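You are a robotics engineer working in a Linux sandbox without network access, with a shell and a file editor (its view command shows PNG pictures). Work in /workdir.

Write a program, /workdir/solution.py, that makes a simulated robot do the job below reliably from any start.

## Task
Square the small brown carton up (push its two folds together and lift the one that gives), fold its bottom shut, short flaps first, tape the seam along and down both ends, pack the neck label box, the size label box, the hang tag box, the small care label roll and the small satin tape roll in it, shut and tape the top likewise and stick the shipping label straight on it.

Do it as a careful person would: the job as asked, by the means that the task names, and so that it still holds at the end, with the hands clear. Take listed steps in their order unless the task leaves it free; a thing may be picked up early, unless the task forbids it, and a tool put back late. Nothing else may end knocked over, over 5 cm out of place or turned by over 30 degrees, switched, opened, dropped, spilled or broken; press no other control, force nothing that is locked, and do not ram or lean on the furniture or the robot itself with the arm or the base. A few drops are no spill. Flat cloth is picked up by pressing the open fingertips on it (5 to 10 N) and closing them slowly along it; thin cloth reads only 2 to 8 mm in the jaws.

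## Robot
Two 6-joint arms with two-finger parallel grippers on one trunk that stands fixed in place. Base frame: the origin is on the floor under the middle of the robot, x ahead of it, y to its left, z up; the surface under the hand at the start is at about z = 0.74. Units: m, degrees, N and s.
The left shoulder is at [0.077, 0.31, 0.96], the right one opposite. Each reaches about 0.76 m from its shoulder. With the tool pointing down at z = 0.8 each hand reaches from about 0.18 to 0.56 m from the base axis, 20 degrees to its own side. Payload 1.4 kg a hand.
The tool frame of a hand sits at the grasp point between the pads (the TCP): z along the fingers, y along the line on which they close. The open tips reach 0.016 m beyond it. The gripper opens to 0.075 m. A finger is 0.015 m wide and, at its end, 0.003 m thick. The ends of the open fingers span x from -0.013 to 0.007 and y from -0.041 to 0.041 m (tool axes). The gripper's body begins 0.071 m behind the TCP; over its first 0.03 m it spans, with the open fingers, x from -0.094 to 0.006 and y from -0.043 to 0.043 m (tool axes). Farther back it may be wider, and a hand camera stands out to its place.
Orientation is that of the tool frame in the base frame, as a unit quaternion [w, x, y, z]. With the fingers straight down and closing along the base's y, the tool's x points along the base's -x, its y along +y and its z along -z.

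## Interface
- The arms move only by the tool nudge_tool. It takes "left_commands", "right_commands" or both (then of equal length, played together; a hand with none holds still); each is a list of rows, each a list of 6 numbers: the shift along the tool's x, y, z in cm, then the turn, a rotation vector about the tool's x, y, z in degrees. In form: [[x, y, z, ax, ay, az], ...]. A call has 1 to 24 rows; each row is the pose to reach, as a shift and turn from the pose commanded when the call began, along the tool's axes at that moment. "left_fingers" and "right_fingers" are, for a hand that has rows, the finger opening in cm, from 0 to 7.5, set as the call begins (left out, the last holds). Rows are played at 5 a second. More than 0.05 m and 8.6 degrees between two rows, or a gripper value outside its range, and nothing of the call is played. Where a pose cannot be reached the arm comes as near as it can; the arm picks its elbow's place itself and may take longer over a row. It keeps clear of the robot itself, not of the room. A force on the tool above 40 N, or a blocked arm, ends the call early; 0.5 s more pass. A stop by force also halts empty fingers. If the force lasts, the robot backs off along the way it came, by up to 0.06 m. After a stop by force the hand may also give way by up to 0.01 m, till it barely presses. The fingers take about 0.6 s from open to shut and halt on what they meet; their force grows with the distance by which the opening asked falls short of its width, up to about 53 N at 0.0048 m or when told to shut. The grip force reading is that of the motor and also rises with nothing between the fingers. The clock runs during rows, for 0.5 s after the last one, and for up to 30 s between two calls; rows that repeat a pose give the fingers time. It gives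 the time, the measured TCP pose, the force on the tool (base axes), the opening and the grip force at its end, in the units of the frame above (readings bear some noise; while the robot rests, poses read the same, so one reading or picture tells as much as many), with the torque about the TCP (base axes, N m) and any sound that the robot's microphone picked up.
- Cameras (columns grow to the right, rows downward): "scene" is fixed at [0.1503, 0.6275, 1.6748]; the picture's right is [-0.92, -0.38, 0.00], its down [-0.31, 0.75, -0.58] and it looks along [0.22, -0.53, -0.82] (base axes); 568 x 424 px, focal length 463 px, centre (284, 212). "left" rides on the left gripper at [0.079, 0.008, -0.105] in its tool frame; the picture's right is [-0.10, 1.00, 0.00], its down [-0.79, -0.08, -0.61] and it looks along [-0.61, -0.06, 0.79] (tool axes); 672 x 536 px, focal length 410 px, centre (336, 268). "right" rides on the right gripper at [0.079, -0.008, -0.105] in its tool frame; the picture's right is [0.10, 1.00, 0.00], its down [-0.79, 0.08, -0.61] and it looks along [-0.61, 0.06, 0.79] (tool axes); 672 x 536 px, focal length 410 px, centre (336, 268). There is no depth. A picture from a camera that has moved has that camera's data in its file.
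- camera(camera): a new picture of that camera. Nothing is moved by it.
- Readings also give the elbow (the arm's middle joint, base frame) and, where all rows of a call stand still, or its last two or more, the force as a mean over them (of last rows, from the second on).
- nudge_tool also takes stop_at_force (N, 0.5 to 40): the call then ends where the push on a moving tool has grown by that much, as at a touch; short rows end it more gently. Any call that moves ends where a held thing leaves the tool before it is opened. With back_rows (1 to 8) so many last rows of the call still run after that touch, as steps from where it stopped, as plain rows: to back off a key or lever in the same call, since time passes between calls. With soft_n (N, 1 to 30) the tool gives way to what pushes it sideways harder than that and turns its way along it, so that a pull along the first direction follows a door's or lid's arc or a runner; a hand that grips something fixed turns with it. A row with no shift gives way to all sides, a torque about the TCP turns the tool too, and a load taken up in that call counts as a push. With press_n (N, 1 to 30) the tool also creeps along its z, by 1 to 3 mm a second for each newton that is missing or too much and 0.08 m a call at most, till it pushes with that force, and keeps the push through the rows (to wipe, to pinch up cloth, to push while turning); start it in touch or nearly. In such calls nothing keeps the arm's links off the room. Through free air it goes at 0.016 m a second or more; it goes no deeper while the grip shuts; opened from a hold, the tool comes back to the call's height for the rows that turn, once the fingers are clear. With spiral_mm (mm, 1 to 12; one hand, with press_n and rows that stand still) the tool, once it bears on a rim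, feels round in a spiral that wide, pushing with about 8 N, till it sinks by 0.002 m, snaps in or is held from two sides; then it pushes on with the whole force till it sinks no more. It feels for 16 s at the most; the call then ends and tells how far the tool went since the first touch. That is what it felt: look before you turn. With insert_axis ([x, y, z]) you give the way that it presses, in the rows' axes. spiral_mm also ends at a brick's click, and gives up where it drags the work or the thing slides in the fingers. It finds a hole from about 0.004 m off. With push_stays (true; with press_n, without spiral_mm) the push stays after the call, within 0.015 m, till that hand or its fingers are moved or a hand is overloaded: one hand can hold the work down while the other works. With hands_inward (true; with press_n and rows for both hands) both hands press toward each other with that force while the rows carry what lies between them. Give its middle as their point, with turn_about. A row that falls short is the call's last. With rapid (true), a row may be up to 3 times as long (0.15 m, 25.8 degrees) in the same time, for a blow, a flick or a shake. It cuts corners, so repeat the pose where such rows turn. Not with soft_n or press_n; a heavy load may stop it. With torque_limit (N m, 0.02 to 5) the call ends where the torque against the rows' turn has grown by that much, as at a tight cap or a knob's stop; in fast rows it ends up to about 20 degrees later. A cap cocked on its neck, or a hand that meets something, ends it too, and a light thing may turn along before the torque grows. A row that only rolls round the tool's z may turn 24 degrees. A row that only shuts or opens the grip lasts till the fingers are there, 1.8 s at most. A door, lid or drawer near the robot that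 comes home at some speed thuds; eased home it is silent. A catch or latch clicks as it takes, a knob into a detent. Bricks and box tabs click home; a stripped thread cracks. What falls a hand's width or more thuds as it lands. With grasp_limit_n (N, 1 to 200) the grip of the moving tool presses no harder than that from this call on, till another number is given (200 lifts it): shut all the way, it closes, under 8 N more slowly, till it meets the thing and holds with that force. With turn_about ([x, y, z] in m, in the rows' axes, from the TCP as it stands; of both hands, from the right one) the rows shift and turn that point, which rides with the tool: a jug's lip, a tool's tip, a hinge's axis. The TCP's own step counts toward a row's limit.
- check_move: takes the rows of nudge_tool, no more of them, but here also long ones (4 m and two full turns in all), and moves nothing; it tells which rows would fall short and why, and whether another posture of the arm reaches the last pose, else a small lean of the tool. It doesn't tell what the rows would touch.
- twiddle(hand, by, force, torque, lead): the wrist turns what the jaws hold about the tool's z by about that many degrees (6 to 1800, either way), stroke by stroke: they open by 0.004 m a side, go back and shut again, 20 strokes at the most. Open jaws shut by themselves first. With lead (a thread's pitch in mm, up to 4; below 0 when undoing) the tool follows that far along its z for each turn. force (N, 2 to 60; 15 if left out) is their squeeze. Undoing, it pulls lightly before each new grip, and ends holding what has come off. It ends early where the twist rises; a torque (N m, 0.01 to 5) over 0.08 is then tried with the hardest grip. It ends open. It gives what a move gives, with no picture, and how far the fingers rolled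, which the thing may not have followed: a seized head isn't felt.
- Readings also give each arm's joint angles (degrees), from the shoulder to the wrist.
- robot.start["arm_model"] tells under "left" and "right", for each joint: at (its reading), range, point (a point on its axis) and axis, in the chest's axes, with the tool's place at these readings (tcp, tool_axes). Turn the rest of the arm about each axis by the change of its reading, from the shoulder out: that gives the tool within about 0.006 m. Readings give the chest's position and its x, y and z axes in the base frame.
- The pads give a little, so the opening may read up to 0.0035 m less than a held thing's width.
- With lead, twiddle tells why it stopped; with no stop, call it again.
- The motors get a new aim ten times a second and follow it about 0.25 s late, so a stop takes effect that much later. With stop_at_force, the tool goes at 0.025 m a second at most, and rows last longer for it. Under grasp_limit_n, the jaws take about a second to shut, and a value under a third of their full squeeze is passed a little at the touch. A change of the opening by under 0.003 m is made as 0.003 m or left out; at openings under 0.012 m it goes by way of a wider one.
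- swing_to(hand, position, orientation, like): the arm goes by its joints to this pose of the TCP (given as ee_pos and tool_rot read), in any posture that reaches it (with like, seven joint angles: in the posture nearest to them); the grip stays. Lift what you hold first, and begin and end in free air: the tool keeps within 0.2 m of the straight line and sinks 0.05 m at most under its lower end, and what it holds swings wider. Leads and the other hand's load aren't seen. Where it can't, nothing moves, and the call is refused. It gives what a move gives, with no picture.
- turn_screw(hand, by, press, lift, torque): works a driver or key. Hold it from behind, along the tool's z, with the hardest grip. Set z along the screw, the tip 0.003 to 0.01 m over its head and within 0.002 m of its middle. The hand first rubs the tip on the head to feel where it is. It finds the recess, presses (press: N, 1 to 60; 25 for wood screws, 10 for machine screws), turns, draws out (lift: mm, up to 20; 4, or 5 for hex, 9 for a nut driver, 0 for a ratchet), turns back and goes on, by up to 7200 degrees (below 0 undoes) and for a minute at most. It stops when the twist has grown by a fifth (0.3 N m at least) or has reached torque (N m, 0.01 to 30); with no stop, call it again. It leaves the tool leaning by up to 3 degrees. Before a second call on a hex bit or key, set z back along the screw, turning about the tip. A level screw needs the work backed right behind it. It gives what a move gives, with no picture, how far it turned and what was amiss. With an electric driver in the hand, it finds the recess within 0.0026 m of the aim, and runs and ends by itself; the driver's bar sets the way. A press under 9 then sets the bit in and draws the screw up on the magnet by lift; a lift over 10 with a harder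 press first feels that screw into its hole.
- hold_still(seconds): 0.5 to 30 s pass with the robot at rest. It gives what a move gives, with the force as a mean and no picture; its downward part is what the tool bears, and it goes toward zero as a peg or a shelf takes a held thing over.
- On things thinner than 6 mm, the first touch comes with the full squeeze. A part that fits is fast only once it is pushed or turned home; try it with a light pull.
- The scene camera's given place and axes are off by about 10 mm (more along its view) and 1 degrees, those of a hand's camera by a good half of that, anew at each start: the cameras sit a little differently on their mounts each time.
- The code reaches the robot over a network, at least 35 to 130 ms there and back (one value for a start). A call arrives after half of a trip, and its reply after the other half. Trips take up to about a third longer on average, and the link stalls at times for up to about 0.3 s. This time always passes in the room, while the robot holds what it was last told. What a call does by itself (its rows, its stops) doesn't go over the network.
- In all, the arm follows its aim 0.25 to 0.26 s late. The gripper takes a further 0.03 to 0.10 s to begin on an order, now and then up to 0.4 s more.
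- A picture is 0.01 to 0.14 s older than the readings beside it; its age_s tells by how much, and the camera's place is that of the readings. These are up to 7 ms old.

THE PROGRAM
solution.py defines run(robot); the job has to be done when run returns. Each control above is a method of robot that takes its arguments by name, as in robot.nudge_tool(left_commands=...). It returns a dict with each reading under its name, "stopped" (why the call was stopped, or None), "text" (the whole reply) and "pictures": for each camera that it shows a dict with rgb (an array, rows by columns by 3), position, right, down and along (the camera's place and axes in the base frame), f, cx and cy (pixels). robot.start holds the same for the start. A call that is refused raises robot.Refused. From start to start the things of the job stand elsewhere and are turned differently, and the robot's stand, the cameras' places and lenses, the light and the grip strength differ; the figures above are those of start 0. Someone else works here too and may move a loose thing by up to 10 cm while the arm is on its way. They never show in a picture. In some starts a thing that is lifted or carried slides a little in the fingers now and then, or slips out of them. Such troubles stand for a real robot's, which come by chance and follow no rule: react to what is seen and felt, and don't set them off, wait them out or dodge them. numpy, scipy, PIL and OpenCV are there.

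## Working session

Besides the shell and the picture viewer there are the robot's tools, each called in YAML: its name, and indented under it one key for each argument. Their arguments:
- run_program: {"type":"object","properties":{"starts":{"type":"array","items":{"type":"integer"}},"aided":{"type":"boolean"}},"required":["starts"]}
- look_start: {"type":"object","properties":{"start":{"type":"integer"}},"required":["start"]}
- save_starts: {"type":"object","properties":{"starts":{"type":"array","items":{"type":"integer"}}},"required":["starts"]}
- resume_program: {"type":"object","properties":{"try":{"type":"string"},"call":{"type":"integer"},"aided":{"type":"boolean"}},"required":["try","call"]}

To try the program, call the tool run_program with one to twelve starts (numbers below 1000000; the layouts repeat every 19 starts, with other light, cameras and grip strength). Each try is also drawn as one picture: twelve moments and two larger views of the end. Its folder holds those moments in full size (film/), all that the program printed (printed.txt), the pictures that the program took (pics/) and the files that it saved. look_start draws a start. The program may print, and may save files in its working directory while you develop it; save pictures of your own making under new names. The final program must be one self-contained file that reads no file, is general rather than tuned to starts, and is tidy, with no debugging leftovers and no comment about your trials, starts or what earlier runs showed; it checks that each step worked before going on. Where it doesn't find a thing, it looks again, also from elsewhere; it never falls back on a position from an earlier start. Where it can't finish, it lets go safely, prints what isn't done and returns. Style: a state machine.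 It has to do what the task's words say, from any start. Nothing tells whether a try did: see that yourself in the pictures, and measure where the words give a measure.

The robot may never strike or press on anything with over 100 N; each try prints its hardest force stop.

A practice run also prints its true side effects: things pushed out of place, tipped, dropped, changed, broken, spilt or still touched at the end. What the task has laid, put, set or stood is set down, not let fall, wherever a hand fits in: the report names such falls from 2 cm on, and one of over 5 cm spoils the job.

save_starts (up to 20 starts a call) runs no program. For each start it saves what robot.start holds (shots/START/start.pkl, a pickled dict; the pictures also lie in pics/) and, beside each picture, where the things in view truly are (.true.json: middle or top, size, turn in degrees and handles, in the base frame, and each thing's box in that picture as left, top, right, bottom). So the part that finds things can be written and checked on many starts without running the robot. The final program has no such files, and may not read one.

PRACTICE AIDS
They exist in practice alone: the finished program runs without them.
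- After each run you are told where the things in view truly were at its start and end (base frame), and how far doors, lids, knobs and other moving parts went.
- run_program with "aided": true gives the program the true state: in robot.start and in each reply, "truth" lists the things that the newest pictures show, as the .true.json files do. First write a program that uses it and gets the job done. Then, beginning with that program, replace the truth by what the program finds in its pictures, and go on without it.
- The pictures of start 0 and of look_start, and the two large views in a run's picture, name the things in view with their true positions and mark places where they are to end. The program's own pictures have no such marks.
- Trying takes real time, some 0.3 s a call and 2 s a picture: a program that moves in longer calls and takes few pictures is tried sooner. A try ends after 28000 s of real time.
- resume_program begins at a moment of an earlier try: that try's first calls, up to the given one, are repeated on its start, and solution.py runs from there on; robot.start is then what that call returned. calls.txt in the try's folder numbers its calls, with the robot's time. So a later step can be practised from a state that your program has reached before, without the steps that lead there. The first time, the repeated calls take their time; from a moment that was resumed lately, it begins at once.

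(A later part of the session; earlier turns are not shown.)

```bash
cd /workdir && cat src/j_layout.py
```

```text
# --------------------------------------------------------------------------------- where each step takes place

SHIFTS = sorted(itertools.product(np.arange(-0.08, 0.061, 0.02), np.arange(-0.08, 0.161, 0.02), (0, -8, 8, 16)))
GOODS_TOP = TABLE + 0.048


def gap(points, boxes):
    return box_gaps(points[None], 0.0, boxes).min()


def low(points):
    return KDTree(np.vstack([points[points[:, 2] < GOODS_TOP, :2], (9, 9)]))


class Layout:
    """Chooses a station for each step, within reach and clear of what must stay."""

    def __init__(self, rig, scene):
        self.arms = self.left, self.right = rig.arms
        self.scene, self.table = scene, rig.table
        gun = scene['tape gun']
        self.fixed = scene.boxes(scene['carton'], gun, *GOODS)
        self.parked = self.parking(gun)
        self.before, after = self.fixed + gun.boxes(), self.fixed + self.parked.boxes()
        self.stood = self.station(Carton(0.39, 0.02, -3, 'inverted', HANGING), self.shaping, self.before)
        self.blank = self.station(Carton(0.42, 0.01, -3), self.erecting, self.before)
        self.bottom = self.station(Carton(0.41, -0.02, 43, 'inverted', 90), self.closing, after)
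        self.spit = self.station(Carton(0.39, 0.01, 0, 'inverted', 90), self.turning, after)
        self.top = self.station(Carton(0.41, -0.02, 43, 'upright', 90), self.closing, after)
        cartons = passing(sheared(self.stood), self.bottom) + passing(self.bottom, self.spit)
        points = [lattice(carton.boxes()) for carton in cartons]
        for cartons, reaches in (self.erecting(self.blank), self.shaping(self.stood), self.closing(self.bottom),
                                 self.turning(self.spit)):
            points += [lattice(carton.boxes()) for carton in cartons] + [reach.points() for reach in reaches]
        self.needed = np.vstack(points)

    def merit(self, cartons, reaches, boxes):
        points = lattice([box for carton in cartons for box in carton.boxes()], 0.04)
        value = min(1.0, gap(points, TRUNK + boxes) / 0.02,
                    1 + self.table.margin(np.array([carton.over(0, 0, 0) for carton in cartons])).min() / 0.04 - 3)
        return min([value] + [reach.ease(boxes) for reach in reaches])

    def station(self, nominal, script, boxes):
        def cost(carton):
            return 4 * math.dist(carton.place[:2], nominal.place[:2]) + abs(carton.yaw - nominal.yaw) / 60

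        return easiest([nominal.placed(nominal.place + shift) for shift in SHIFTS],
                       lambda carton: self.merit(*script(carton), boxes), cost)[0]

    def workable(self, carton):
        """Whether the carton can be shut and taped where it stands."""
        return self.merit(*self.closing(carton), self.fixed + self.parked.boxes()) > 0

    def erecting(self, blank):
        walls = (2, 30, 70, OVERBEND)
        reaches = [Reach(self.left, [fence_pose(blank, wall) for wall in walls]),
                   Reach(self.right, [arc_pose(blank, wall) for wall in walls], GAUGE),
                   Reach(self.right, sum(self.righting(replace(blank, wall=SPRUNG)), []), 0.06)]
        hanging = passing(self.stood.placed(blank.place), self.stood, 0.04, 12)
        return [replace(blank, wall=wall) for wall in walls] + hanging, reaches

    def righting(self, tube):
        ways = {slant: righting_poses(tube, self.stood, slant) for slant in range(20, 46, 5)}
        return ways[easiest(ways, lambda slant: Reach(self.right, sum(ways[slant], []), 0.06).ease([]),
                            lambda slant: abs(slant - 30) / 60)[0]]

    def shaping(self, stood):
        standing = [stood, replace(stood, yaw=stood.yaw - 5, wall=90.0), sheared(stood)]
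        return standing, [Reach(arm, [pinch_pose(arm, each, 0.01) for each in standing], 0.04) for arm in self.arms]

    def closing(self, carton):
        reaches = [Reach(arm, [pinch_pose(arm, carton, 0.01)], 0.04) for arm in self.arms]
        for arm, folds in ((self.right, (RIGHT_FOLD, LEFT_FOLD)), (self.left, (FAR_FOLD, NEAR_FOLD))):
            reaches += [Reach(arm, [fold.pose(carton, angle) for angle in (0, 20, 45, 95)])
                        for fold in folds]
        way = [*TAPE_START[:2], TAPE_RISE[3], *TAPE_FALL[[0, 2]], TAPE_CUT[-1]]
        reaches += [Reach(self.right, [BRIDGE.pose(carton, 100), pin_pose(carton)]),
                    Reach(self.right, [taping_pose(carton, *row[:3]) for row in way], HANDLE, GUN_BALLS)]
        return [carton], reaches + self.caging(carton)

    def caging(self, carton):
        return [Reach(arm, [cage_pose(arm, carton), cage_pose(arm, carton, 0.015, 0.04)], 0.05) for arm in self.arms]

    def turning(self, carton):
        upright = replace(carton, stance='upright')
        stages = ((SPIT_GRIP, 0, 0.02), (SPIT_CLEAR, 0), (SPIT_CLEAR, 80), (SPIT_CLEAR, SPIT_ROLL),
                  (SPIT_DOWN, SPIT_ROLL), (SPIT_DOWN, SPIT_ROLL, 0.025))
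        reaches = [Reach(arm, [spit_pose(arm, carton, *stage) for stage in stages]) for arm in self.arms]
        reaches += [Reach(arm, [pinch_pose(arm, upright, 0.01)], 0.04) for arm in self.arms]
        berths = [(good, BERTHS[good.name]) for good in GOODS]
        reaches.append(Reach(self.left, [Grasp(self.left, good, berth.pitch, berth.offset).pose(
            berth.holding(good, upright)) for good, berth in berths], 0.06))
        return [carton, upright], reaches + self.caging(carton)

    def labelling(self, carton):
        """Where the shut carton is to stand and how the label is held, so that it can be both peeled and laid."""
        label, feeder = self.scene['shipping label'], self.scene['label feeder']
        boxes = self.scene.boxes(carton, label, feeder)

        @functools.lru_cache(None)
        def peeling(hold):
            way = hold.peeling(label)
            return min(Reach(self.right, way, 0.03, gap=0.012).ease(boxes + carton.boxes()),
                       Reach(self.right, way, 0.03, gap=0.002).clearance(feeder.boxes()))

        @functools.lru_cache(None)
        def standing(place):
            reaches = [Reach(self.left, [dab_pose(place, along) for along in (-0.04, 0.06)])]
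            if place is not carton:
                reaches += self.caging(carton) + self.caging(place)
            return self.merit([place, *passing(carton, place, 0.03, 12)], reaches, boxes + feeder.boxes())

        def merit(option):
            place, hold = option
            if peeling(hold) < 0:
                return peeling(hold) - 9
            laying = Reach(self.right, hold.laying(place), 0.015, gap=0.01)
            return min(peeling(hold), standing(place), laying.ease(boxes + feeder.boxes() + place.boxes()))

        def cost(option):
            place, hold = option
            return (0.3 * (place is not carton) + abs(place.yaw - carton.yaw) / 300 + abs(hold.slant + 20) / 300
                    + math.dist(place.place[:2], carton.place[:2]) + (hold.peel + hold.lay - 46) / 200)

        holds = [LabelHold(*values) for values in itertools.product(range(-60, 46, 15), (1, -1), (18, 30), (28, 38))]
        places = itertools.product((0.41, 0.37), (-0.02, 0.04), (25, 10, -5, -20))
        return easiest(itertools.product([carton, *map(carton.placed, places)], holds), merit, cost)[0]

    def parking(self, gun):
        """Where the gun waits, turned so that the wrist can take it the way round that taping needs."""
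        shape = apply(inverse(gun.frame), lattice(gun.boxes()))

        def merit(place):
            grips = [place.frame @ grip for grip in (TURNING_GRIP, TAPING_GRIP)]
            value = min(Reach(self.right, grips + [raised(T, 0.05) for T in grips], 0.05).ease(self.fixed),
                        self.table.margin(place.at(*Gun.ROLL)) / 0.06,
                        1.5 + self.table.margin(apply(place.frame, shape)).min() / 0.06)
            way = [T @ inverse(TURNING_GRIP) for T in line(gun.frame @ TURNING_GRIP, grips[0], 0.03, 15)]
            return min(value, gap(np.vstack([apply(T, shape) for T in way]), self.fixed) / 0.025)

        def cost(place):
            inward = apply(place.frame, shape)[:, 1].max() + 0.35
            return math.dist(place.place[:2], gun.place[:2]) + 4 * max(0, inward) + abs(place.yaw - gun.yaw) / 500

        spots = itertools.product(np.arange(-0.1, 0.53, 0.025), np.arange(-0.7, -0.39, 0.025))
        places = [Gun(x, y, gun.yaw + wrap(self.right.bearing(vec(x, y)) + turn - gun.yaw))
                  for x, y in spots for turn in (76, 90, -76)]
        return easiest(places, merit, cost)[0]

    def shunting(self, gun, goal):
        """A grip on the gun and the place to take it to: the goal, or else the nearest to it that will do."""
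        boxes, shape = self.scene.boxes(gun), apply(inverse(gun.frame), lattice(gun.boxes()))

        def remoteness(place):
            return math.dist(place.at(-0.04, 0, 0), goal.at(-0.04, 0, 0)) + abs(wrap(place.yaw - goal.yaw)) / 500

        def reached(poses, boxes):
            return Reach(self.right, poses, 0.06, gap=0.008).ease(boxes) > 0.3

        def clear(frames):
            gaps = [gap(apply(T, shape), boxes) for T in frames]
            margins = [self.table.margin(apply(T, Gun.ROLL)) for T in frames]
            return min(gaps) > min(0.008, gaps[0] - 0.003) and min(margins) > min(0.04, margins[0] - 0.003)

        def moved(turn, way, far):
            middle = gun.at(*Gun.ROLL) + rot_z(way) @ EX * far
            return gun.placed((*(middle - rot_z(gun.yaw + turn) @ Gun.ROLL)[:2], gun.yaw + turn))

        moves = itertools.product((0, 25, -25, 55, -55), range(0, 360, 30), (0.04, 0.1))
        places = [moved(*move) for move in (*moves, *((turn, 0, 0) for turn in (25, -25, 55, -55, 90, -90)))]
        places = [place for place in places if remoteness(place) < remoteness(gun) - 0.015]
        grips = [grip for grip in GUN_GRIPS if reached(gun.frame @ grip, boxes + gun.boxes()[1:])][:20]
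        for place, grip in itertools.product([goal, *sorted(places, key=remoteness)], grips):
            way = line(gun.frame @ grip, place.frame @ grip, 0.03, 15)
            if reached(way + [raised(way[-1], 0.05)], boxes) and clear([gun.frame, *(way @ inverse(grip))]):
                return grip, place
        raise Setback('the tape gun is out of reach')

    def route(self, blank):
        """The places through which the flat carton is dragged to its station."""
        end = self.blank
        vias = (blank, replace(blank, yaw=end.yaw), replace(end, yaw=blank.yaw), replace(blank, y=end.y))
        routes = [passing(blank, via, turn=3) + passing(via, end, turn=3) for via in vias]
        return min(routes, key=lambda route: len(route) / 2000 + sum(
            max(0, 0.015 - gap(lattice(carton.boxes(), 0.04), self.before)) for carton in route))

    def keep_out(self, blank):
        """The points near the table that the carton and the hands pass before the packing."""
        points = np.vstack([self.needed, *(lattice(carton.boxes()) for carton in (blank, *self.route(blank)))])
        return low(points)

    def dragging(self, arm, route):
        options = [(k / 50 + abs(turn) / 200, drag_poses(arm, route, spot, turn))
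                   for k, spot in enumerate(DRAG_SPOTS[arm.name]) for turn in (0, -45, 45)]
        return easiest(options, lambda option: Reach(arm, option[1]).ease(self.before),
                       lambda option: option[0])[0][1]

    def anchor(self, carton):
        """The way of pinning the carton that leaves most room for the gun and the arm that holds it."""
        motion = rolling(self.right, carton, [*TAPE_FALL, *TAPE_CUT[1:]], 0.02)
        gun, walls = Body(self.right, motion.rows, HANDLE, GUN_BALLS, motion.push), self.scene.boxes(carton)

        def merit(T):
            ease = Reach(self.left, [T]).ease(FIXTURES + walls)
            if ease < 0:
                return ease - 1
            hand = Body(self.left, self.left.postures(T)[0], 0.0, pushes=[np.r_[ANCHOR_PUSH, ZERO]])
            return min(ease, hand.gap_to(gun).min() / 0.02)

        return easiest(anchor_poses(carton), merit)[0]


def grasps(arm, good, boxes, pitches=(10, 25, -5, 40, 52, -20), offsets=(0.0,), skews=(0.0,)):
    """The ways in which an arm can take a good as it stands, the plainest first."""
    bearing = arm.bearing(good.place)
    along = bearing + wrap(good.yaw - bearing, 180)
    yaws = [bearing + turn for turn in (0, -30, 30, -60, 60, -90, 90)] if good.round else [along, along + 180]
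    for skew, offset, yaw, pitch in itertools.product(skews, offsets, yaws, pitches):
        grasp = Grasp(arm, replace(good, yaw=yaw), pitch, offset, skew)
        if grasp.reach().ease(boxes) > 0.6:
            yield grasp


class Stowage:
    """Keeps the goods that wait to be packed out of the way, and where the left hand can fetch them."""
    DIRECT, HANDY, AWKWARD, STRANDED = range(4)

    def __init__(self, layout, waiting, carton, keep_out=None):
        self.arms, self.scene, self.table = layout.arms, layout.scene, layout.table
        self.waiting, self.carton = [self.scene[name] for name in waiting], carton
        self.keep_out = keep_out or low(lattice(carton.boxes()))

    def later(self, good):
        """What is on the table when it is this good's turn."""
        packed = self.waiting[:[other.name for other in self.waiting].index(good.name) + 1]
        return self.scene.boxes(self.carton, *packed) + self.carton.boxes()

    def fetching(self, good, boxes):
        """How easily the good is then fetched, and the grasp."""
        berth, (left, right) = BERTHS[good.name], self.arms
        for grade, ways in enumerate((grasps(left, good, boxes, [berth.pitch], [berth.offset]),
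                                      grasps(left, good, boxes), grasps(right, good, boxes))):
            for grasp in ways:
                return grade, grasp
        return self.STRANDED, None

    def in_the_way(self, good, margin=0.012):
        return self.keep_out.query(lattice(good.boxes())[:, :2])[0].min() < margin

    def misplaced(self):
        return [good for good in self.waiting
                if self.in_the_way(good) or self.fetching(good, self.later(good))[0] == self.STRANDED]

    def takings(self, good):
        """Some ways to take a good now, with either hand."""
        boxes, end = self.scene.boxes(good), good.size[0] / 2 - 0.014
        odd = {} if good.round else {'offsets': (0.0, -end, end), 'skews': (0, -15, 15, -25, 25)}
        ways = [grasp for arm in self.arms for grasp in itertools.islice(grasps(arm, good, boxes, **odd), 6)]
        return sorted(ways, key=lambda grasp: abs(grasp.skew) / 10 + bool(grasp.offset))

    def places(self, good):
        """Free places on the table for a good, turned in various ways."""
        left, points = self.arms[0], lattice(TRUNK[:1] + self.scene.boxes(good, self.table))
        taken = KDTree(points[points[:, 2] < TABLE + 0.2, :2])
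        spots = np.array(list(itertools.product(np.arange(0.2, 0.74, 0.02), np.arange(-0.4, 0.6, 0.02))))
        spots = spots[(self.table.margin(spots) > 0.03) & (taken.query(spots)[0] > 0.045)]
        for spot, turn in itertools.product(spots, (0,) if good.round else (0, -30, 30, -60, 60)):
            place = good.placed((*spot, left.bearing(spot) + turn))
            outline = place.solids()[0] if good.round else lattice(place.boxes(), 0.05)
            fresh = math.dist(spot, good.place[:2]) > 0.02 or abs(wrap(place.yaw - good.yaw, 180)) > 20
            if fresh and taken.query(outline[:, :2])[0].min() > 0.026 and self.table.margin(outline).min() > 0.01:
                yield place

    def relocation(self, good):
        """A grasp and a better place for a good, or None."""
        def badness(place):
            if self.in_the_way(place, 0.012 if place is good else 0.02):
                return 9
            hindering = any(lane.query(lattice(place.boxes())[:, :2])[0].min() < 0.015 for lane in lanes)
            return (0, 1, 2, 8)[self.fetching(place, later)[0]] + 1.5 * hindering

        def carrying(place):
            for grasp, turn in itertools.product(takings, (0, -40, 40) if good.round else (0, 180)):
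                bearing = grasp.arm.bearing(place.place)
                there = replace(place, yaw=bearing + turn + (0 if good.round else wrap(place.yaw - bearing, 180)))
                if grasp.reach(there).ease(now) > 0.8:
                    return grasp, there
            return None

        def merit(place):
            value = badness(place)
            return 1.0 - value if value < present and carrying(place) else -99.0

        def cost(place):
            return math.dist(place.place[:2], good.place[:2]) + 2 * max(0, 0.08 - self.table.margin(place.place))

        earlier = itertools.takewhile(lambda other: other.name != good.name, self.waiting)
        fetchings = [self.fetching(other, self.later(other))[1] for other in earlier if not self.in_the_way(other)]
        lanes = [low(grasp.reach().points()) for grasp in fetchings if grasp]
        now, later, takings = self.scene.boxes(good), self.later(good), self.takings(good)
        present, places = badness(good), list(self.places(good))
        place, value = easiest(places, merit, cost) if takings and places else (None, -99)
        return carrying(place) if value > -90 else None
```

```bash
cd /workdir && cat src/h_eyes.py && cat src/e_models.py
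```

```text
# ------------------------------------------------------------------------------------------ finding things

PLACE = {'x': 0.015, 'y': 0.015, 'yaw': 6}
HINT, MATCH, SURE = 0.3, 0.55, 0.75
UNSEEN = [block((0.17, -0.9, TABLE), (1.1, 0.9, 0.87)), block((0.62, -0.9, TABLE), (1.1, 0.9, 1.1)),
          block((0.42, -0.9, TABLE), (1.1, -0.58, 1.7))]
SURVEY = (((0.36, 0.36), (0.36, -0.47)), ((0.6, 0.32), (0.62, -0.36)), ((0.42, 0.1), (0.62, -0.08)))
OUTSKIRTS = ((0.45, -0.62), (0.2, -0.62), (0.0, -0.65), (0.7, -0.55), (0.38, -0.2), (0.3, 0.52), (0.55, 0.52),
             (0.25, 0.15), (0.72, 0.1))


def find(thing, views, spreads, others):
    """Searches whole pictures for a thing; its best fit and how well that matches."""
    evidence = [Evidence(view, thing, others) for view in views]
    marks = [apply(inverse(pose(rot_z(thing.yaw), (thing.x, thing.y, 0))), mark) for mark in thing.marks()]
    points = np.vstack(marks)
    middle, size = (points.min(0) + points.max(0)) / 2, np.ptp(points[:, :2], axis=0).max()
    parts = [mark.mean(0) for mark in marks] if len(marks) < 3 else [middle]

    def guess(point, yaw, part=middle):
        return thing.placed((*(point - rot_z(yaw) @ part)[:2], yaw))

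    def promise(point):
        near = sorted(evidence, key=lambda item: -item.amount(point, size / 2))[:3]
        guesses = [guess(point, yaw, part) for yaw in thing.turns(point) for part in parts]
        covers = [sum(item.overlap(each.marks()) for item in near) for each in guesses]
        order = np.argsort(covers)[::-1]
        area = sum(item.view.cover(guesses[order[0]].marks()).sum() for item in near)
        return max(covers) / (1 + area), [guesses[k] for k in order[:4]], near

    spreads = thing.unknowns({**spreads, 'x': size / 6, 'y': size / 6, 'yaw': 15})
    patches = [(abs(math.log(count / (1 + item.view.cover(guess(point, 0).marks()).sum()))), point)
               for item in evidence for point, count in item.view.blobs(item.score > 0, middle[2])]
    spots, best = [], (thing, 0.0)
    for misfit, point in sorted(patches, key=lambda patch: patch[0]):
        if misfit < 1.5 and len(spots) < 30 and all(math.dist(point, spot) > size / 3 for spot in spots):
            spots.append(point)
    for _, guesses, near in sorted(map(promise, spots), key=lambda lead: -lead[0])[:4]:
        rough = max((search(each, near, spreads) for each in guesses), key=lambda result: result[1])[0]
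        best = max(best, refine(rough, near, spreads), key=lambda result: result[1])
        if best[1] > SURE:
            break
    return best


def find_table(views):
    """Fits the table top to the places that show its colour and to those that show the floor round it."""
    cells = np.stack(np.meshgrid(np.arange(-40, 120), np.arange(-100, 100), 0, indexing='ij'), -1)[:, :, 0] / 100
    top, floor = (sum(lookup(view.has(colour), view.pixels(cells + TABLE * EZ)).astype(int) for view in views)
                  for colour in (Colour.TABLE, Colour.FLOOR))
    top, floor = np.float32(top > 3 * floor), np.float32(floor > top)
    offsets = np.moveaxis(np.mgrid[-80:81, -80:81], 0, -1) / 100

    def fitted(yaw):
        depth = Table(0, 0, yaw).margin(offsets)
        inside, rim = np.float32(depth > 0), np.float32(np.abs(depth) < 0.04)
        score = (cv2.filter2D(top, -1, inside * (0.1 + 0.3 * rim), borderType=cv2.BORDER_CONSTANT)
                 + cv2.filter2D(floor, -1, rim * (1 - inside) - inside, borderType=cv2.BORDER_CONSTANT))
        return score.max(), Table(*cells.reshape(-1, 3)[score.argmax(), :2], yaw)

    score, table = max(map(fitted, np.arange(-60, 61, 1.5)), key=lambda result: result[0])
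    if score < 500:
        raise Setback('the table was not seen')
    return table


def patch(x, y):
    return lattice([block((x - 0.15, y - 0.15, TABLE), (x + 0.15, y + 0.15, TABLE))], 0.075)


class Eyes:
    """Takes the hand cameras to where they see things, and keeps the scene up to date."""

    def __init__(self, rig, scene):
        self.rig, self.scene = rig, scene

    def shoot(self, subjects, boxes, distances=(0.42, 0.56), elevations=(50, 88), earlier=(), side=EZ):
        """A picture by each arm of the points given for it, rather from one side and not as the earlier ones."""
        goals = {}
        for arm, points in subjects.items():
            other = self.rig.other(arm)
            Q, cameras, shown = viewpoints(arm, points, distances, elevations, boxes,
                                           Body(other, goals[other], OPEN) if other in goals else at_rest(other))
            novelty = np.min([np.linalg.norm(cameras[:, :3, 3] - view.camera[:3, 3], axis=1) for view in earlier]
                             + [np.full(len(Q), 0.15)], axis=0)
            merit = 4 * shown + 8 * novelty - cameras[:, :3, 2] @ side - np.abs(Q - arm.aim).max(1) / 150
            if len(Q):
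                goals[arm] = Q[np.argmax(merit)]
        if goals:
            self.rig.travel(goals, boxes, grip=OPEN, rest=1)
        return [self.rig.photograph(arm) for arm in goals]

    def survey(self):
        """Calibrates the arms against the flat carton and finds every thing."""
        self.scene.clear()
        views = [view for spots in SURVEY
                 for view in self.shoot({arm: patch(*spot) for arm, spot in zip(self.rig.arms, spots)}, UNSEEN)]
        blank = self.rough_blank(views)
        for arm in self.rig.arms:
            views += self.walk_round(arm, blank)
        self.scene.note(calibrate(self.rig.arms, views, blank))
        self.scene.note(find_table(views))
        board, quality = find(Board(0, 0, 0), views, {}, self.scene.values())
        if quality > HINT:
            self.scene.note(board)
        plainest_first = sorted(GOODS, key=lambda good: isinstance(good, PrintedRoll))
        for thing in (Gun(0.45, -0.5, 0), Label(0.6, -0.3, 0), *plainest_first):
            self.seek(thing, views, self.rig.arms, UNSEEN)
        label = self.scene['shipping label']
        self.scene.note(label.placed(self.scene.note(self.feeder_under(label, views)).place))

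    @staticmethod
    def feeder_under(label, views):
        """The feeder is at that end of the label where the pictures show least else than its dark colour."""
        def doubt(feeder):
            pixels = [view.flags[view.cover(feeder.solids()) & ~view.cover(label.solids(), 3) & view.clear]
                      for view in views]
            return np.mean(np.concatenate(pixels) != int(feeder.colour))

        return min((Feeder(label.x, label.y, wrap(label.yaw + turn)) for turn in (0, 180)), key=doubt)

    @staticmethod
    def rough_blank(views):
        """The flat carton is by far the largest patch of card."""
        patches = [(size * math.dist(point, view.camera[:3, 3]) ** 2, point) for view in views
                   for point, size in view.blobs(view.has(Colour.CARD), TABLE)]
        if not patches:
            raise Setback('the flat carton was not found')
        point = max(patches, key=lambda each: each[0])[1]
        evidence = [Evidence(view, Carton(0, 0, 0)) for view in views]
        guesses = [Carton(*(point + rot_z(yaw) @ EY * WIDTH / 2)[:2], yaw) for yaw in range(-50, 51, 25)]
        return max((search(guess, evidence, {'x': 0.04, 'y': 0.04, 'yaw': 15}) for guess in guesses),
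                   key=lambda result: result[1])[0]

    def walk_round(self, arm, blank):
        """Pictures of the flat carton from postures as unlike each other as can be."""
        other = self.rig.other(arm)
        self.rig.travel({other: other.rest}, UNSEEN)
        points = np.array([blank.at(0, y, z) for y in np.linspace(-0.185, 0.185, 6) for z in (-0.127, 0.127)])
        Q, _, shown = viewpoints(arm, points, (0.27, 0.48), (38, 88), UNSEEN, at_rest(other))
        if not len(Q):
            raise Setback('the flat carton cannot be looked at')
        Q, chosen, views = Q[shown >= min(0.7, np.percentile(shown, 80))], [arm.aim], []
        for _ in range(8):
            unlike = np.linalg.norm((Q[:, None] - np.array(chosen)) * (1.5, 1.5, 1, 1, 1.5, 0.6), axis=2).min(1)
            chosen.append(Q[np.argmax(unlike)])
        while len(chosen) > 1:
            nearest = 1 + np.argmin(np.abs(np.array(chosen[1:]) - arm.aim).max(1))
            self.rig.travel({arm: chosen.pop(nearest)}, UNSEEN, rest=1)
            views.append(self.rig.photograph(arm))
        return views

    def seek(self, thing, views, arms, boxes):
        """Finds a thing in the pictures at hand, or else looks over the table for it, adding to them."""
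        def nearest(spot):
            return min(arms, key=lambda arm: math.dist(arm.root[:2], spot))

        spots = sorted([*OUTSKIRTS, *sum(SURVEY, ())], key=lambda spot: math.dist(spot, thing.place[:2]))
        new, others = views, self.scene.others(thing)
        while True:
            found, quality = find(thing, new, {}, others) if new else (None, 0.0)
            if HINT < quality < SURE:
                closer = self.inspect(found, [nearest(found.place[:2])], boxes, earlier=views)
                found, quality = find(thing, closer, {}, others)
                views += closer
            if quality > MATCH:
                return self.scene.note(found)
            if not spots:
                raise Setback(f'the {thing.name} was not found')
            spot = spots.pop(0)
            new = self.shoot({nearest(spot): patch(*spot)}, boxes + self.scene.boxes(), (0.36, 0.56), earlier=views)
            views += new

    def inspect(self, thing, arms, boxes, further=0.0, earlier=()):
        """Pictures of a thing from as near as shows the whole of it."""
        points = thing.points()[::3 if isinstance(thing, Carton) else 1]
        size = np.ptp(points, axis=0).max()
        distances = (0.17 + 0.45 * size + further, 0.3 + 0.6 * size + further)
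        return self.shoot(dict.fromkeys(arms, points), boxes + self.scene.boxes(), distances, (40, 80), earlier)

    def match(self, states, views, spreads):
        """The thing as the pictures show it, starting from the states that it may be in; or None."""
        others, best = self.scene.others(states[0]), (None, MATCH)
        for fitting, state in itertools.product((fit, find), states):
            found, quality = fitting(state, views, state.unknowns(spreads), others)
            if quality > best[1]:
                best = replace(found, yaw=state.yaw + wrap(found.yaw - state.yaw, state.period)), quality
            if best[0] and state is states[-1]:
                return self.scene.note(best[0])
        return None

    def sight(self, thing, arms, otherwise=(), **spreads):
        """A thing that is expected in that state, or else in others, or None; spreads name what may differ."""
        views = []
        self.scene.note(thing)
        for further in (0.0, 0.08):
            views += self.inspect(thing, arms, [], further, views)
            found = views and self.match([thing, *otherwise], views, {**PLACE, **spreads})
            if found:
                return found
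        return None

    def look(self, thing, arms, otherwise=(), **spreads):
        """Like sight, but a thing that is not where it was is searched for."""
        found = self.sight(thing, arms, otherwise, **spreads)
        if not found and isinstance(thing, Carton):
            raise Setback('the carton does not look as it should')
        return found or self.seek(thing, [], arms, [])

    def glance(self, thing, arm):
        """A last look from where the hand hovers, in case the thing has been moved meanwhile; None if unsure."""
        spreads = thing.unknowns({**PLACE, 'base': 0.003})
        found, quality = fit(thing, [self.rig.photograph(arm)], spreads, self.scene.others(thing))
        if quality < SURE:
            return None
        self.scene.note(replace(found, base=TABLE))
        return found

    def taped(self, points, aside, normal, tint, arm):
        """Whether the points on the carton are by tint redder than the card aside, or glint; None if unseen."""
        for view in self.shoot({arm: points}, self.scene.boxes(), (0.2, 0.36), (20, 85), side=3 * unit(normal + EZ)):
            beside = np.vstack([points + aside, points - aside])
            facing = unit(view.camera[:3, 3] - points.mean(0)) @ normal > 0.2
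            if facing and min(view.shows(points), view.shows(beside)) > 0.4:
                red, green, blue = np.log(view.colours(points) / np.median(view.colours(beside), axis=0)).T
                return bool(np.mean((red - green > tint) | (blue > 0.25)) > 0.8)
        return None


# ------------------------------------------------------------------------------------ the things of the job

class Colour(enum.IntFlag):
    FLOOR, TABLE, CARD, TAPE, RED, PINK, GREEN, YELLOW, BLUE, WHITE, DARK = (1 << k for k in range(11))


@dataclass(frozen=True)
class Thing:
    """Something on the table: solids are its shape, marks the part of that in its colour, boxes what arms avoid."""
    x: float
    y: float
    yaw: float
    other_colours, period, supports = Colour.WHITE, 180, ()

    @property
    def frame(self):
        return pose(rot_z(self.yaw), (self.x, self.y, TABLE))

    @property
    def place(self):
        return vec(self.x, self.y, self.yaw)

    def placed(self, place):
        return replace(self, x=float(place[0]), y=float(place[1]), yaw=float(place[2]))

    def at(self, *point):
        return apply(self.frame, vec(*point))

    def over(self, *point):
        """A point in level axes that start on the table under the thing."""
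        return vec(self.x, self.y, TABLE) + rot_z(self.yaw) @ point

    def toward(self, direction):
        return rot_z(self.yaw) @ direction

    def solids(self):
        return [corners(box) for box in self.boxes()]

    def marks(self):
        return self.solids()

    def turns(self, point):
        """The ways in which it may be turned if it stands at a point."""
        return range(-self.period // 2, self.period // 2, 20)

    def unknowns(self, spreads):
        """What a fit may vary, and by about how much."""
        return spreads

    def points(self):
        return np.vstack(self.marks())


LENGTH, WIDTH, CARD, FLAP = 0.22, 0.15, 0.0035, 0.0765
LONG_HINGE, SHORT_HINGE, LID = 0.0505, 0.0465, 0.0523
FLAPS = {'near': -EX, 'right': -EY, 'far': EX, 'left': EY}


@dataclass(frozen=True)
class Carton(Thing):
    """A tube of four walls with a flap at either end of each.

    Its frame sits in the middle of the tube: y along the seam to the left, z toward the end that is being
    worked on. The stance is 'lying' (on a long wall, whose middle is x and y), 'inverted' (on its open top
    flaps) or 'upright'. wall is the angle at the corners of the tube; a flap is at 90 when it is shut.
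    """
    stance: str = 'lying'
    wall: float = 2.0
    near: float = 0.0
    right: float = 0.0
    far: float = 0.0
    left: float = 0.0
    name, colour, other_colours = 'carton', Colour.CARD | Colour.TAPE, Colour.DARK

    @property
    def across(self):
        return vec(sin(self.wall), -cos(self.wall), 0) * WIDTH

    def frame(self):
        if self.stance == 'lying':
            R = rot_z(self.yaw) @ np.column_stack([EZ, EY, -EX])
            return pose(R, vec(self.x, self.y, TABLE + CARD) + R @ self.across / 2)
        height = LID if self.stance == 'upright' else LONG_HINGE + FLAP
        return pose(rot_z(self.yaw), (self.x, self.y, TABLE + height))

    def shut(self):
        return replace(self, **dict.fromkeys(FLAPS, 90.0))

    def opened(self):
        return replace(self, **dict.fromkeys(FLAPS, 0.0))

    def turned_over(self):
        """It has much the same outline either way up: bottom shut and up, or top open and up."""
        if self.stance == 'inverted':
            return replace(self.opened(), stance='upright', wall=180 - self.wall)
        return replace(self.shut(), stance='inverted', wall=180 - self.wall)

    def unknowns(self, spreads):
        return spreads if self.stance == 'lying' else {'wall': 2.5, **spreads}

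    def panels(self):
        """Middles, axes and half sizes of the four walls, the four upper and the four lower flaps."""
        along = np.array([-EY, unit(self.across), EY, -unit(self.across)])
        out = np.cross(along, EZ)
        middle = np.array([-self.across, -EY * LENGTH, self.across, EY * LENGTH]) / 2
        half, hinge = vec(LENGTH, WIDTH, LENGTH, WIDTH) / 2, vec(LONG_HINGE, SHORT_HINGE, LONG_HINGE, SHORT_HINGE)
        ones = np.ones(4)
        parts = [(middle + out * CARD / 2, np.tile(EZ, (4, 1)), out, half, hinge)]
        lower = 90.0 * ones if self.stance == 'upright' else 0 * ones
        for up, angles in ((EZ, vec(self.near, self.right, self.far, self.left)), (-EZ, lower)):
            c, s = cos(angles)[:, None], sin(angles)[:, None]
            way, face = up * c - out * s, out * c + up * s
            parts.append((middle + out * CARD / 2 + np.outer(hinge, up) + way * FLAP / 2, way, face,
                          half - 0.00275, ones * FLAP / 2))
        centres, ways, faces, lengths, heights = (np.concatenate(column) for column in zip(*parts))
        R = self.frame[:3, :3] @ np.stack([np.cross(ways, faces), ways, faces], 2)
        return apply(self.frame, centres), R, np.column_stack([lengths, heights, np.full(12, CARD / 2)])

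    def solids(self):
        centres, R, halves = self.panels()
        return list(centres[:, None] + (SIGNS * halves[:, None]) @ R.transpose(0, 2, 1))

    def boxes(self):
        return [(pose(R, centre), half) for centre, R, half in zip(*self.panels())]


@dataclass(frozen=True)
class Good(Thing):
    """A box or a roll to be packed; base is the height of its underside."""
    name: str = ''
    size: tuple = ()
    colour: Colour = Colour.WHITE
    round: bool = False
    base: float = TABLE

    @property
    def frame(self):
        return pose(rot_z(self.yaw), (self.x, self.y, self.base))

    def boxes(self):
        length, width, height = self.size
        return [block((-length / 2, -width / 2, 0), (length / 2, width / 2, height), self.frame)]

    def solids(self):
        if self.round:
            return [apply(self.frame, cylinder(0, 0, self.size[0] / 2, 0, self.size[2]))]
        return super().solids()

    def turns(self, point):
        return [self.yaw] if self.round else super().turns(point)

    def unknowns(self, spreads):
        return {key: spread for key, spread in spreads.items() if key != 'yaw' or not self.round}

    def balls(self, tool):
        """Balls that cover it, in the frame of a tool that holds it."""
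        points = apply(inverse(tool), lattice([(T, half - 0.012) for T, half in self.boxes()], 0.04))
        return np.c_[points, np.full(len(points), 0.014)]


class PrintedRoll(Good):
    """A roll whose own colour is too like the table's; it is known by the mouth of its card core."""

    def marks(self):
        return [apply(self.frame, cylinder(0, 0, 0.0222, self.size[2], self.size[2]))]


GOODS = (Good(0, 0, 0, 'neck label box', (0.09, 0.05, 0.034), Colour.GREEN),
         Good(0, 0, 0, 'size label box', (0.075, 0.045, 0.03), Colour.YELLOW),
         Good(0, 0, 0, 'hang tag box', (0.095, 0.052, 0.036), Colour.BLUE),
         PrintedRoll(0, 0, 0, 'care label roll', (0.055, 0.055, 0.032), Colour.CARD, True),
         Good(0, 0, 0, 'satin tape roll', (0.055, 0.055, 0.032), Colour.PINK, True))


@dataclass(frozen=True)
class Gun(Thing):
    """The tape gun, lying on its side; its frame is in its middle, with x from the handle to the roller."""
    base: float = TABLE
    name, colour, other_colours, period = 'tape gun', Colour.RED | Colour.PINK, Colour.TAPE | Colour.CARD, 360
    ROLL = vec(0.038, 0.008, 0)

    @property
    def frame(self):
        return pose(rot_z(self.yaw), (self.x, self.y, self.base + 0.029))

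    def marks(self):
        return [corners(block((-0.151, -0.03, -0.012), (-0.023, -0.008, 0.012), self.frame)),
                apply(self.frame, cylinder(0.038, 0.008, 0.037, 0.025, 0.025))]

    def boxes(self):
        return [block(low, high, self.frame) for low, high in (
            ((-0.154, -0.03, -0.029), (-0.01, -0.008, 0.018)), ((-0.017, -0.047, -0.029), (0.093, 0.063, 0.029)),
            ((0.06, -0.063, -0.029), (0.154, 0.0, 0.027)))]


@dataclass(frozen=True)
class Feeder(Thing):
    """What the shipping label lies on; it has the label's place."""
    name, colour = 'label feeder', Colour.DARK

    def boxes(self):
        return [block((-0.027, -0.06, 0), (0.093, 0.06, 0.075), self.frame)]


@dataclass(frozen=True)
class Label(Thing):
    """The shipping label; x runs from the end that overhangs the feeder to the end that lies on it."""
    z: float = TABLE + 0.075
    name, colour, supports = 'shipping label', Colour.WHITE, (Feeder, Carton)

    @property
    def frame(self):
        return pose(rot_z(self.yaw), (self.x, self.y, self.z))

    def boxes(self):
        return [block((-0.0513, -0.033, 0), (0.0513, 0.033, 0), self.frame)]


@dataclass(frozen=True)
class Board(Thing):
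    """The instruction board, which leans back along x from the middle of its foot."""
    name, colour, other_colours, period = 'board', Colour.WHITE, ~Colour.WHITE, 360

    def marks(self):
        return [corners(self.slab(0.003))]

    def boxes(self):
        return [self.slab(0.15)]

    def turns(self, point):
        return azimuth(point) + np.arange(-40, 41, 20)

    def slab(self, thickness):
        return block((0, -0.213, 0), (thickness, 0.213, 0.341), self.frame @ pose(rot(EY, 29.7), ZERO))


@dataclass(frozen=True)
class Table(Thing):
    """The table top, with x toward its back. Its boxes are the walls and furniture that may stand round it."""
    name, colour = 'table', Colour.TABLE

    def boxes(self):
        return [block(low, high, self.frame) for low, high in (
            ((0.38, -0.9, -0.1), (0.7, 0.9, 1)), ((-0.06, -0.9, -0.1), (0.38, -0.61, 1)),
            ((-0.06, 0.61, -0.1), (0.38, 0.9, 1)))]

    def solids(self):
        return []

    def margin(self, points):
        """How far inside the table's edge each point lies."""
        local = (points[..., :2] - (self.x, self.y)) @ rot_z(self.yaw)[:2, :2]
        return (vec(0.35, 0.6) - np.abs(local)).min(-1)


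class Scene(dict):
    """The things on the table by name, as they were last seen or left."""

    def note(self, thing):
        self[thing.name] = thing
        return thing

    def others(self, *things):
        return [other for other in self.values() if all(other.name != thing.name for thing in things)]

    def boxes(self, *without):
        return [box for other in self.others(*without) for box in other.boxes()]
```

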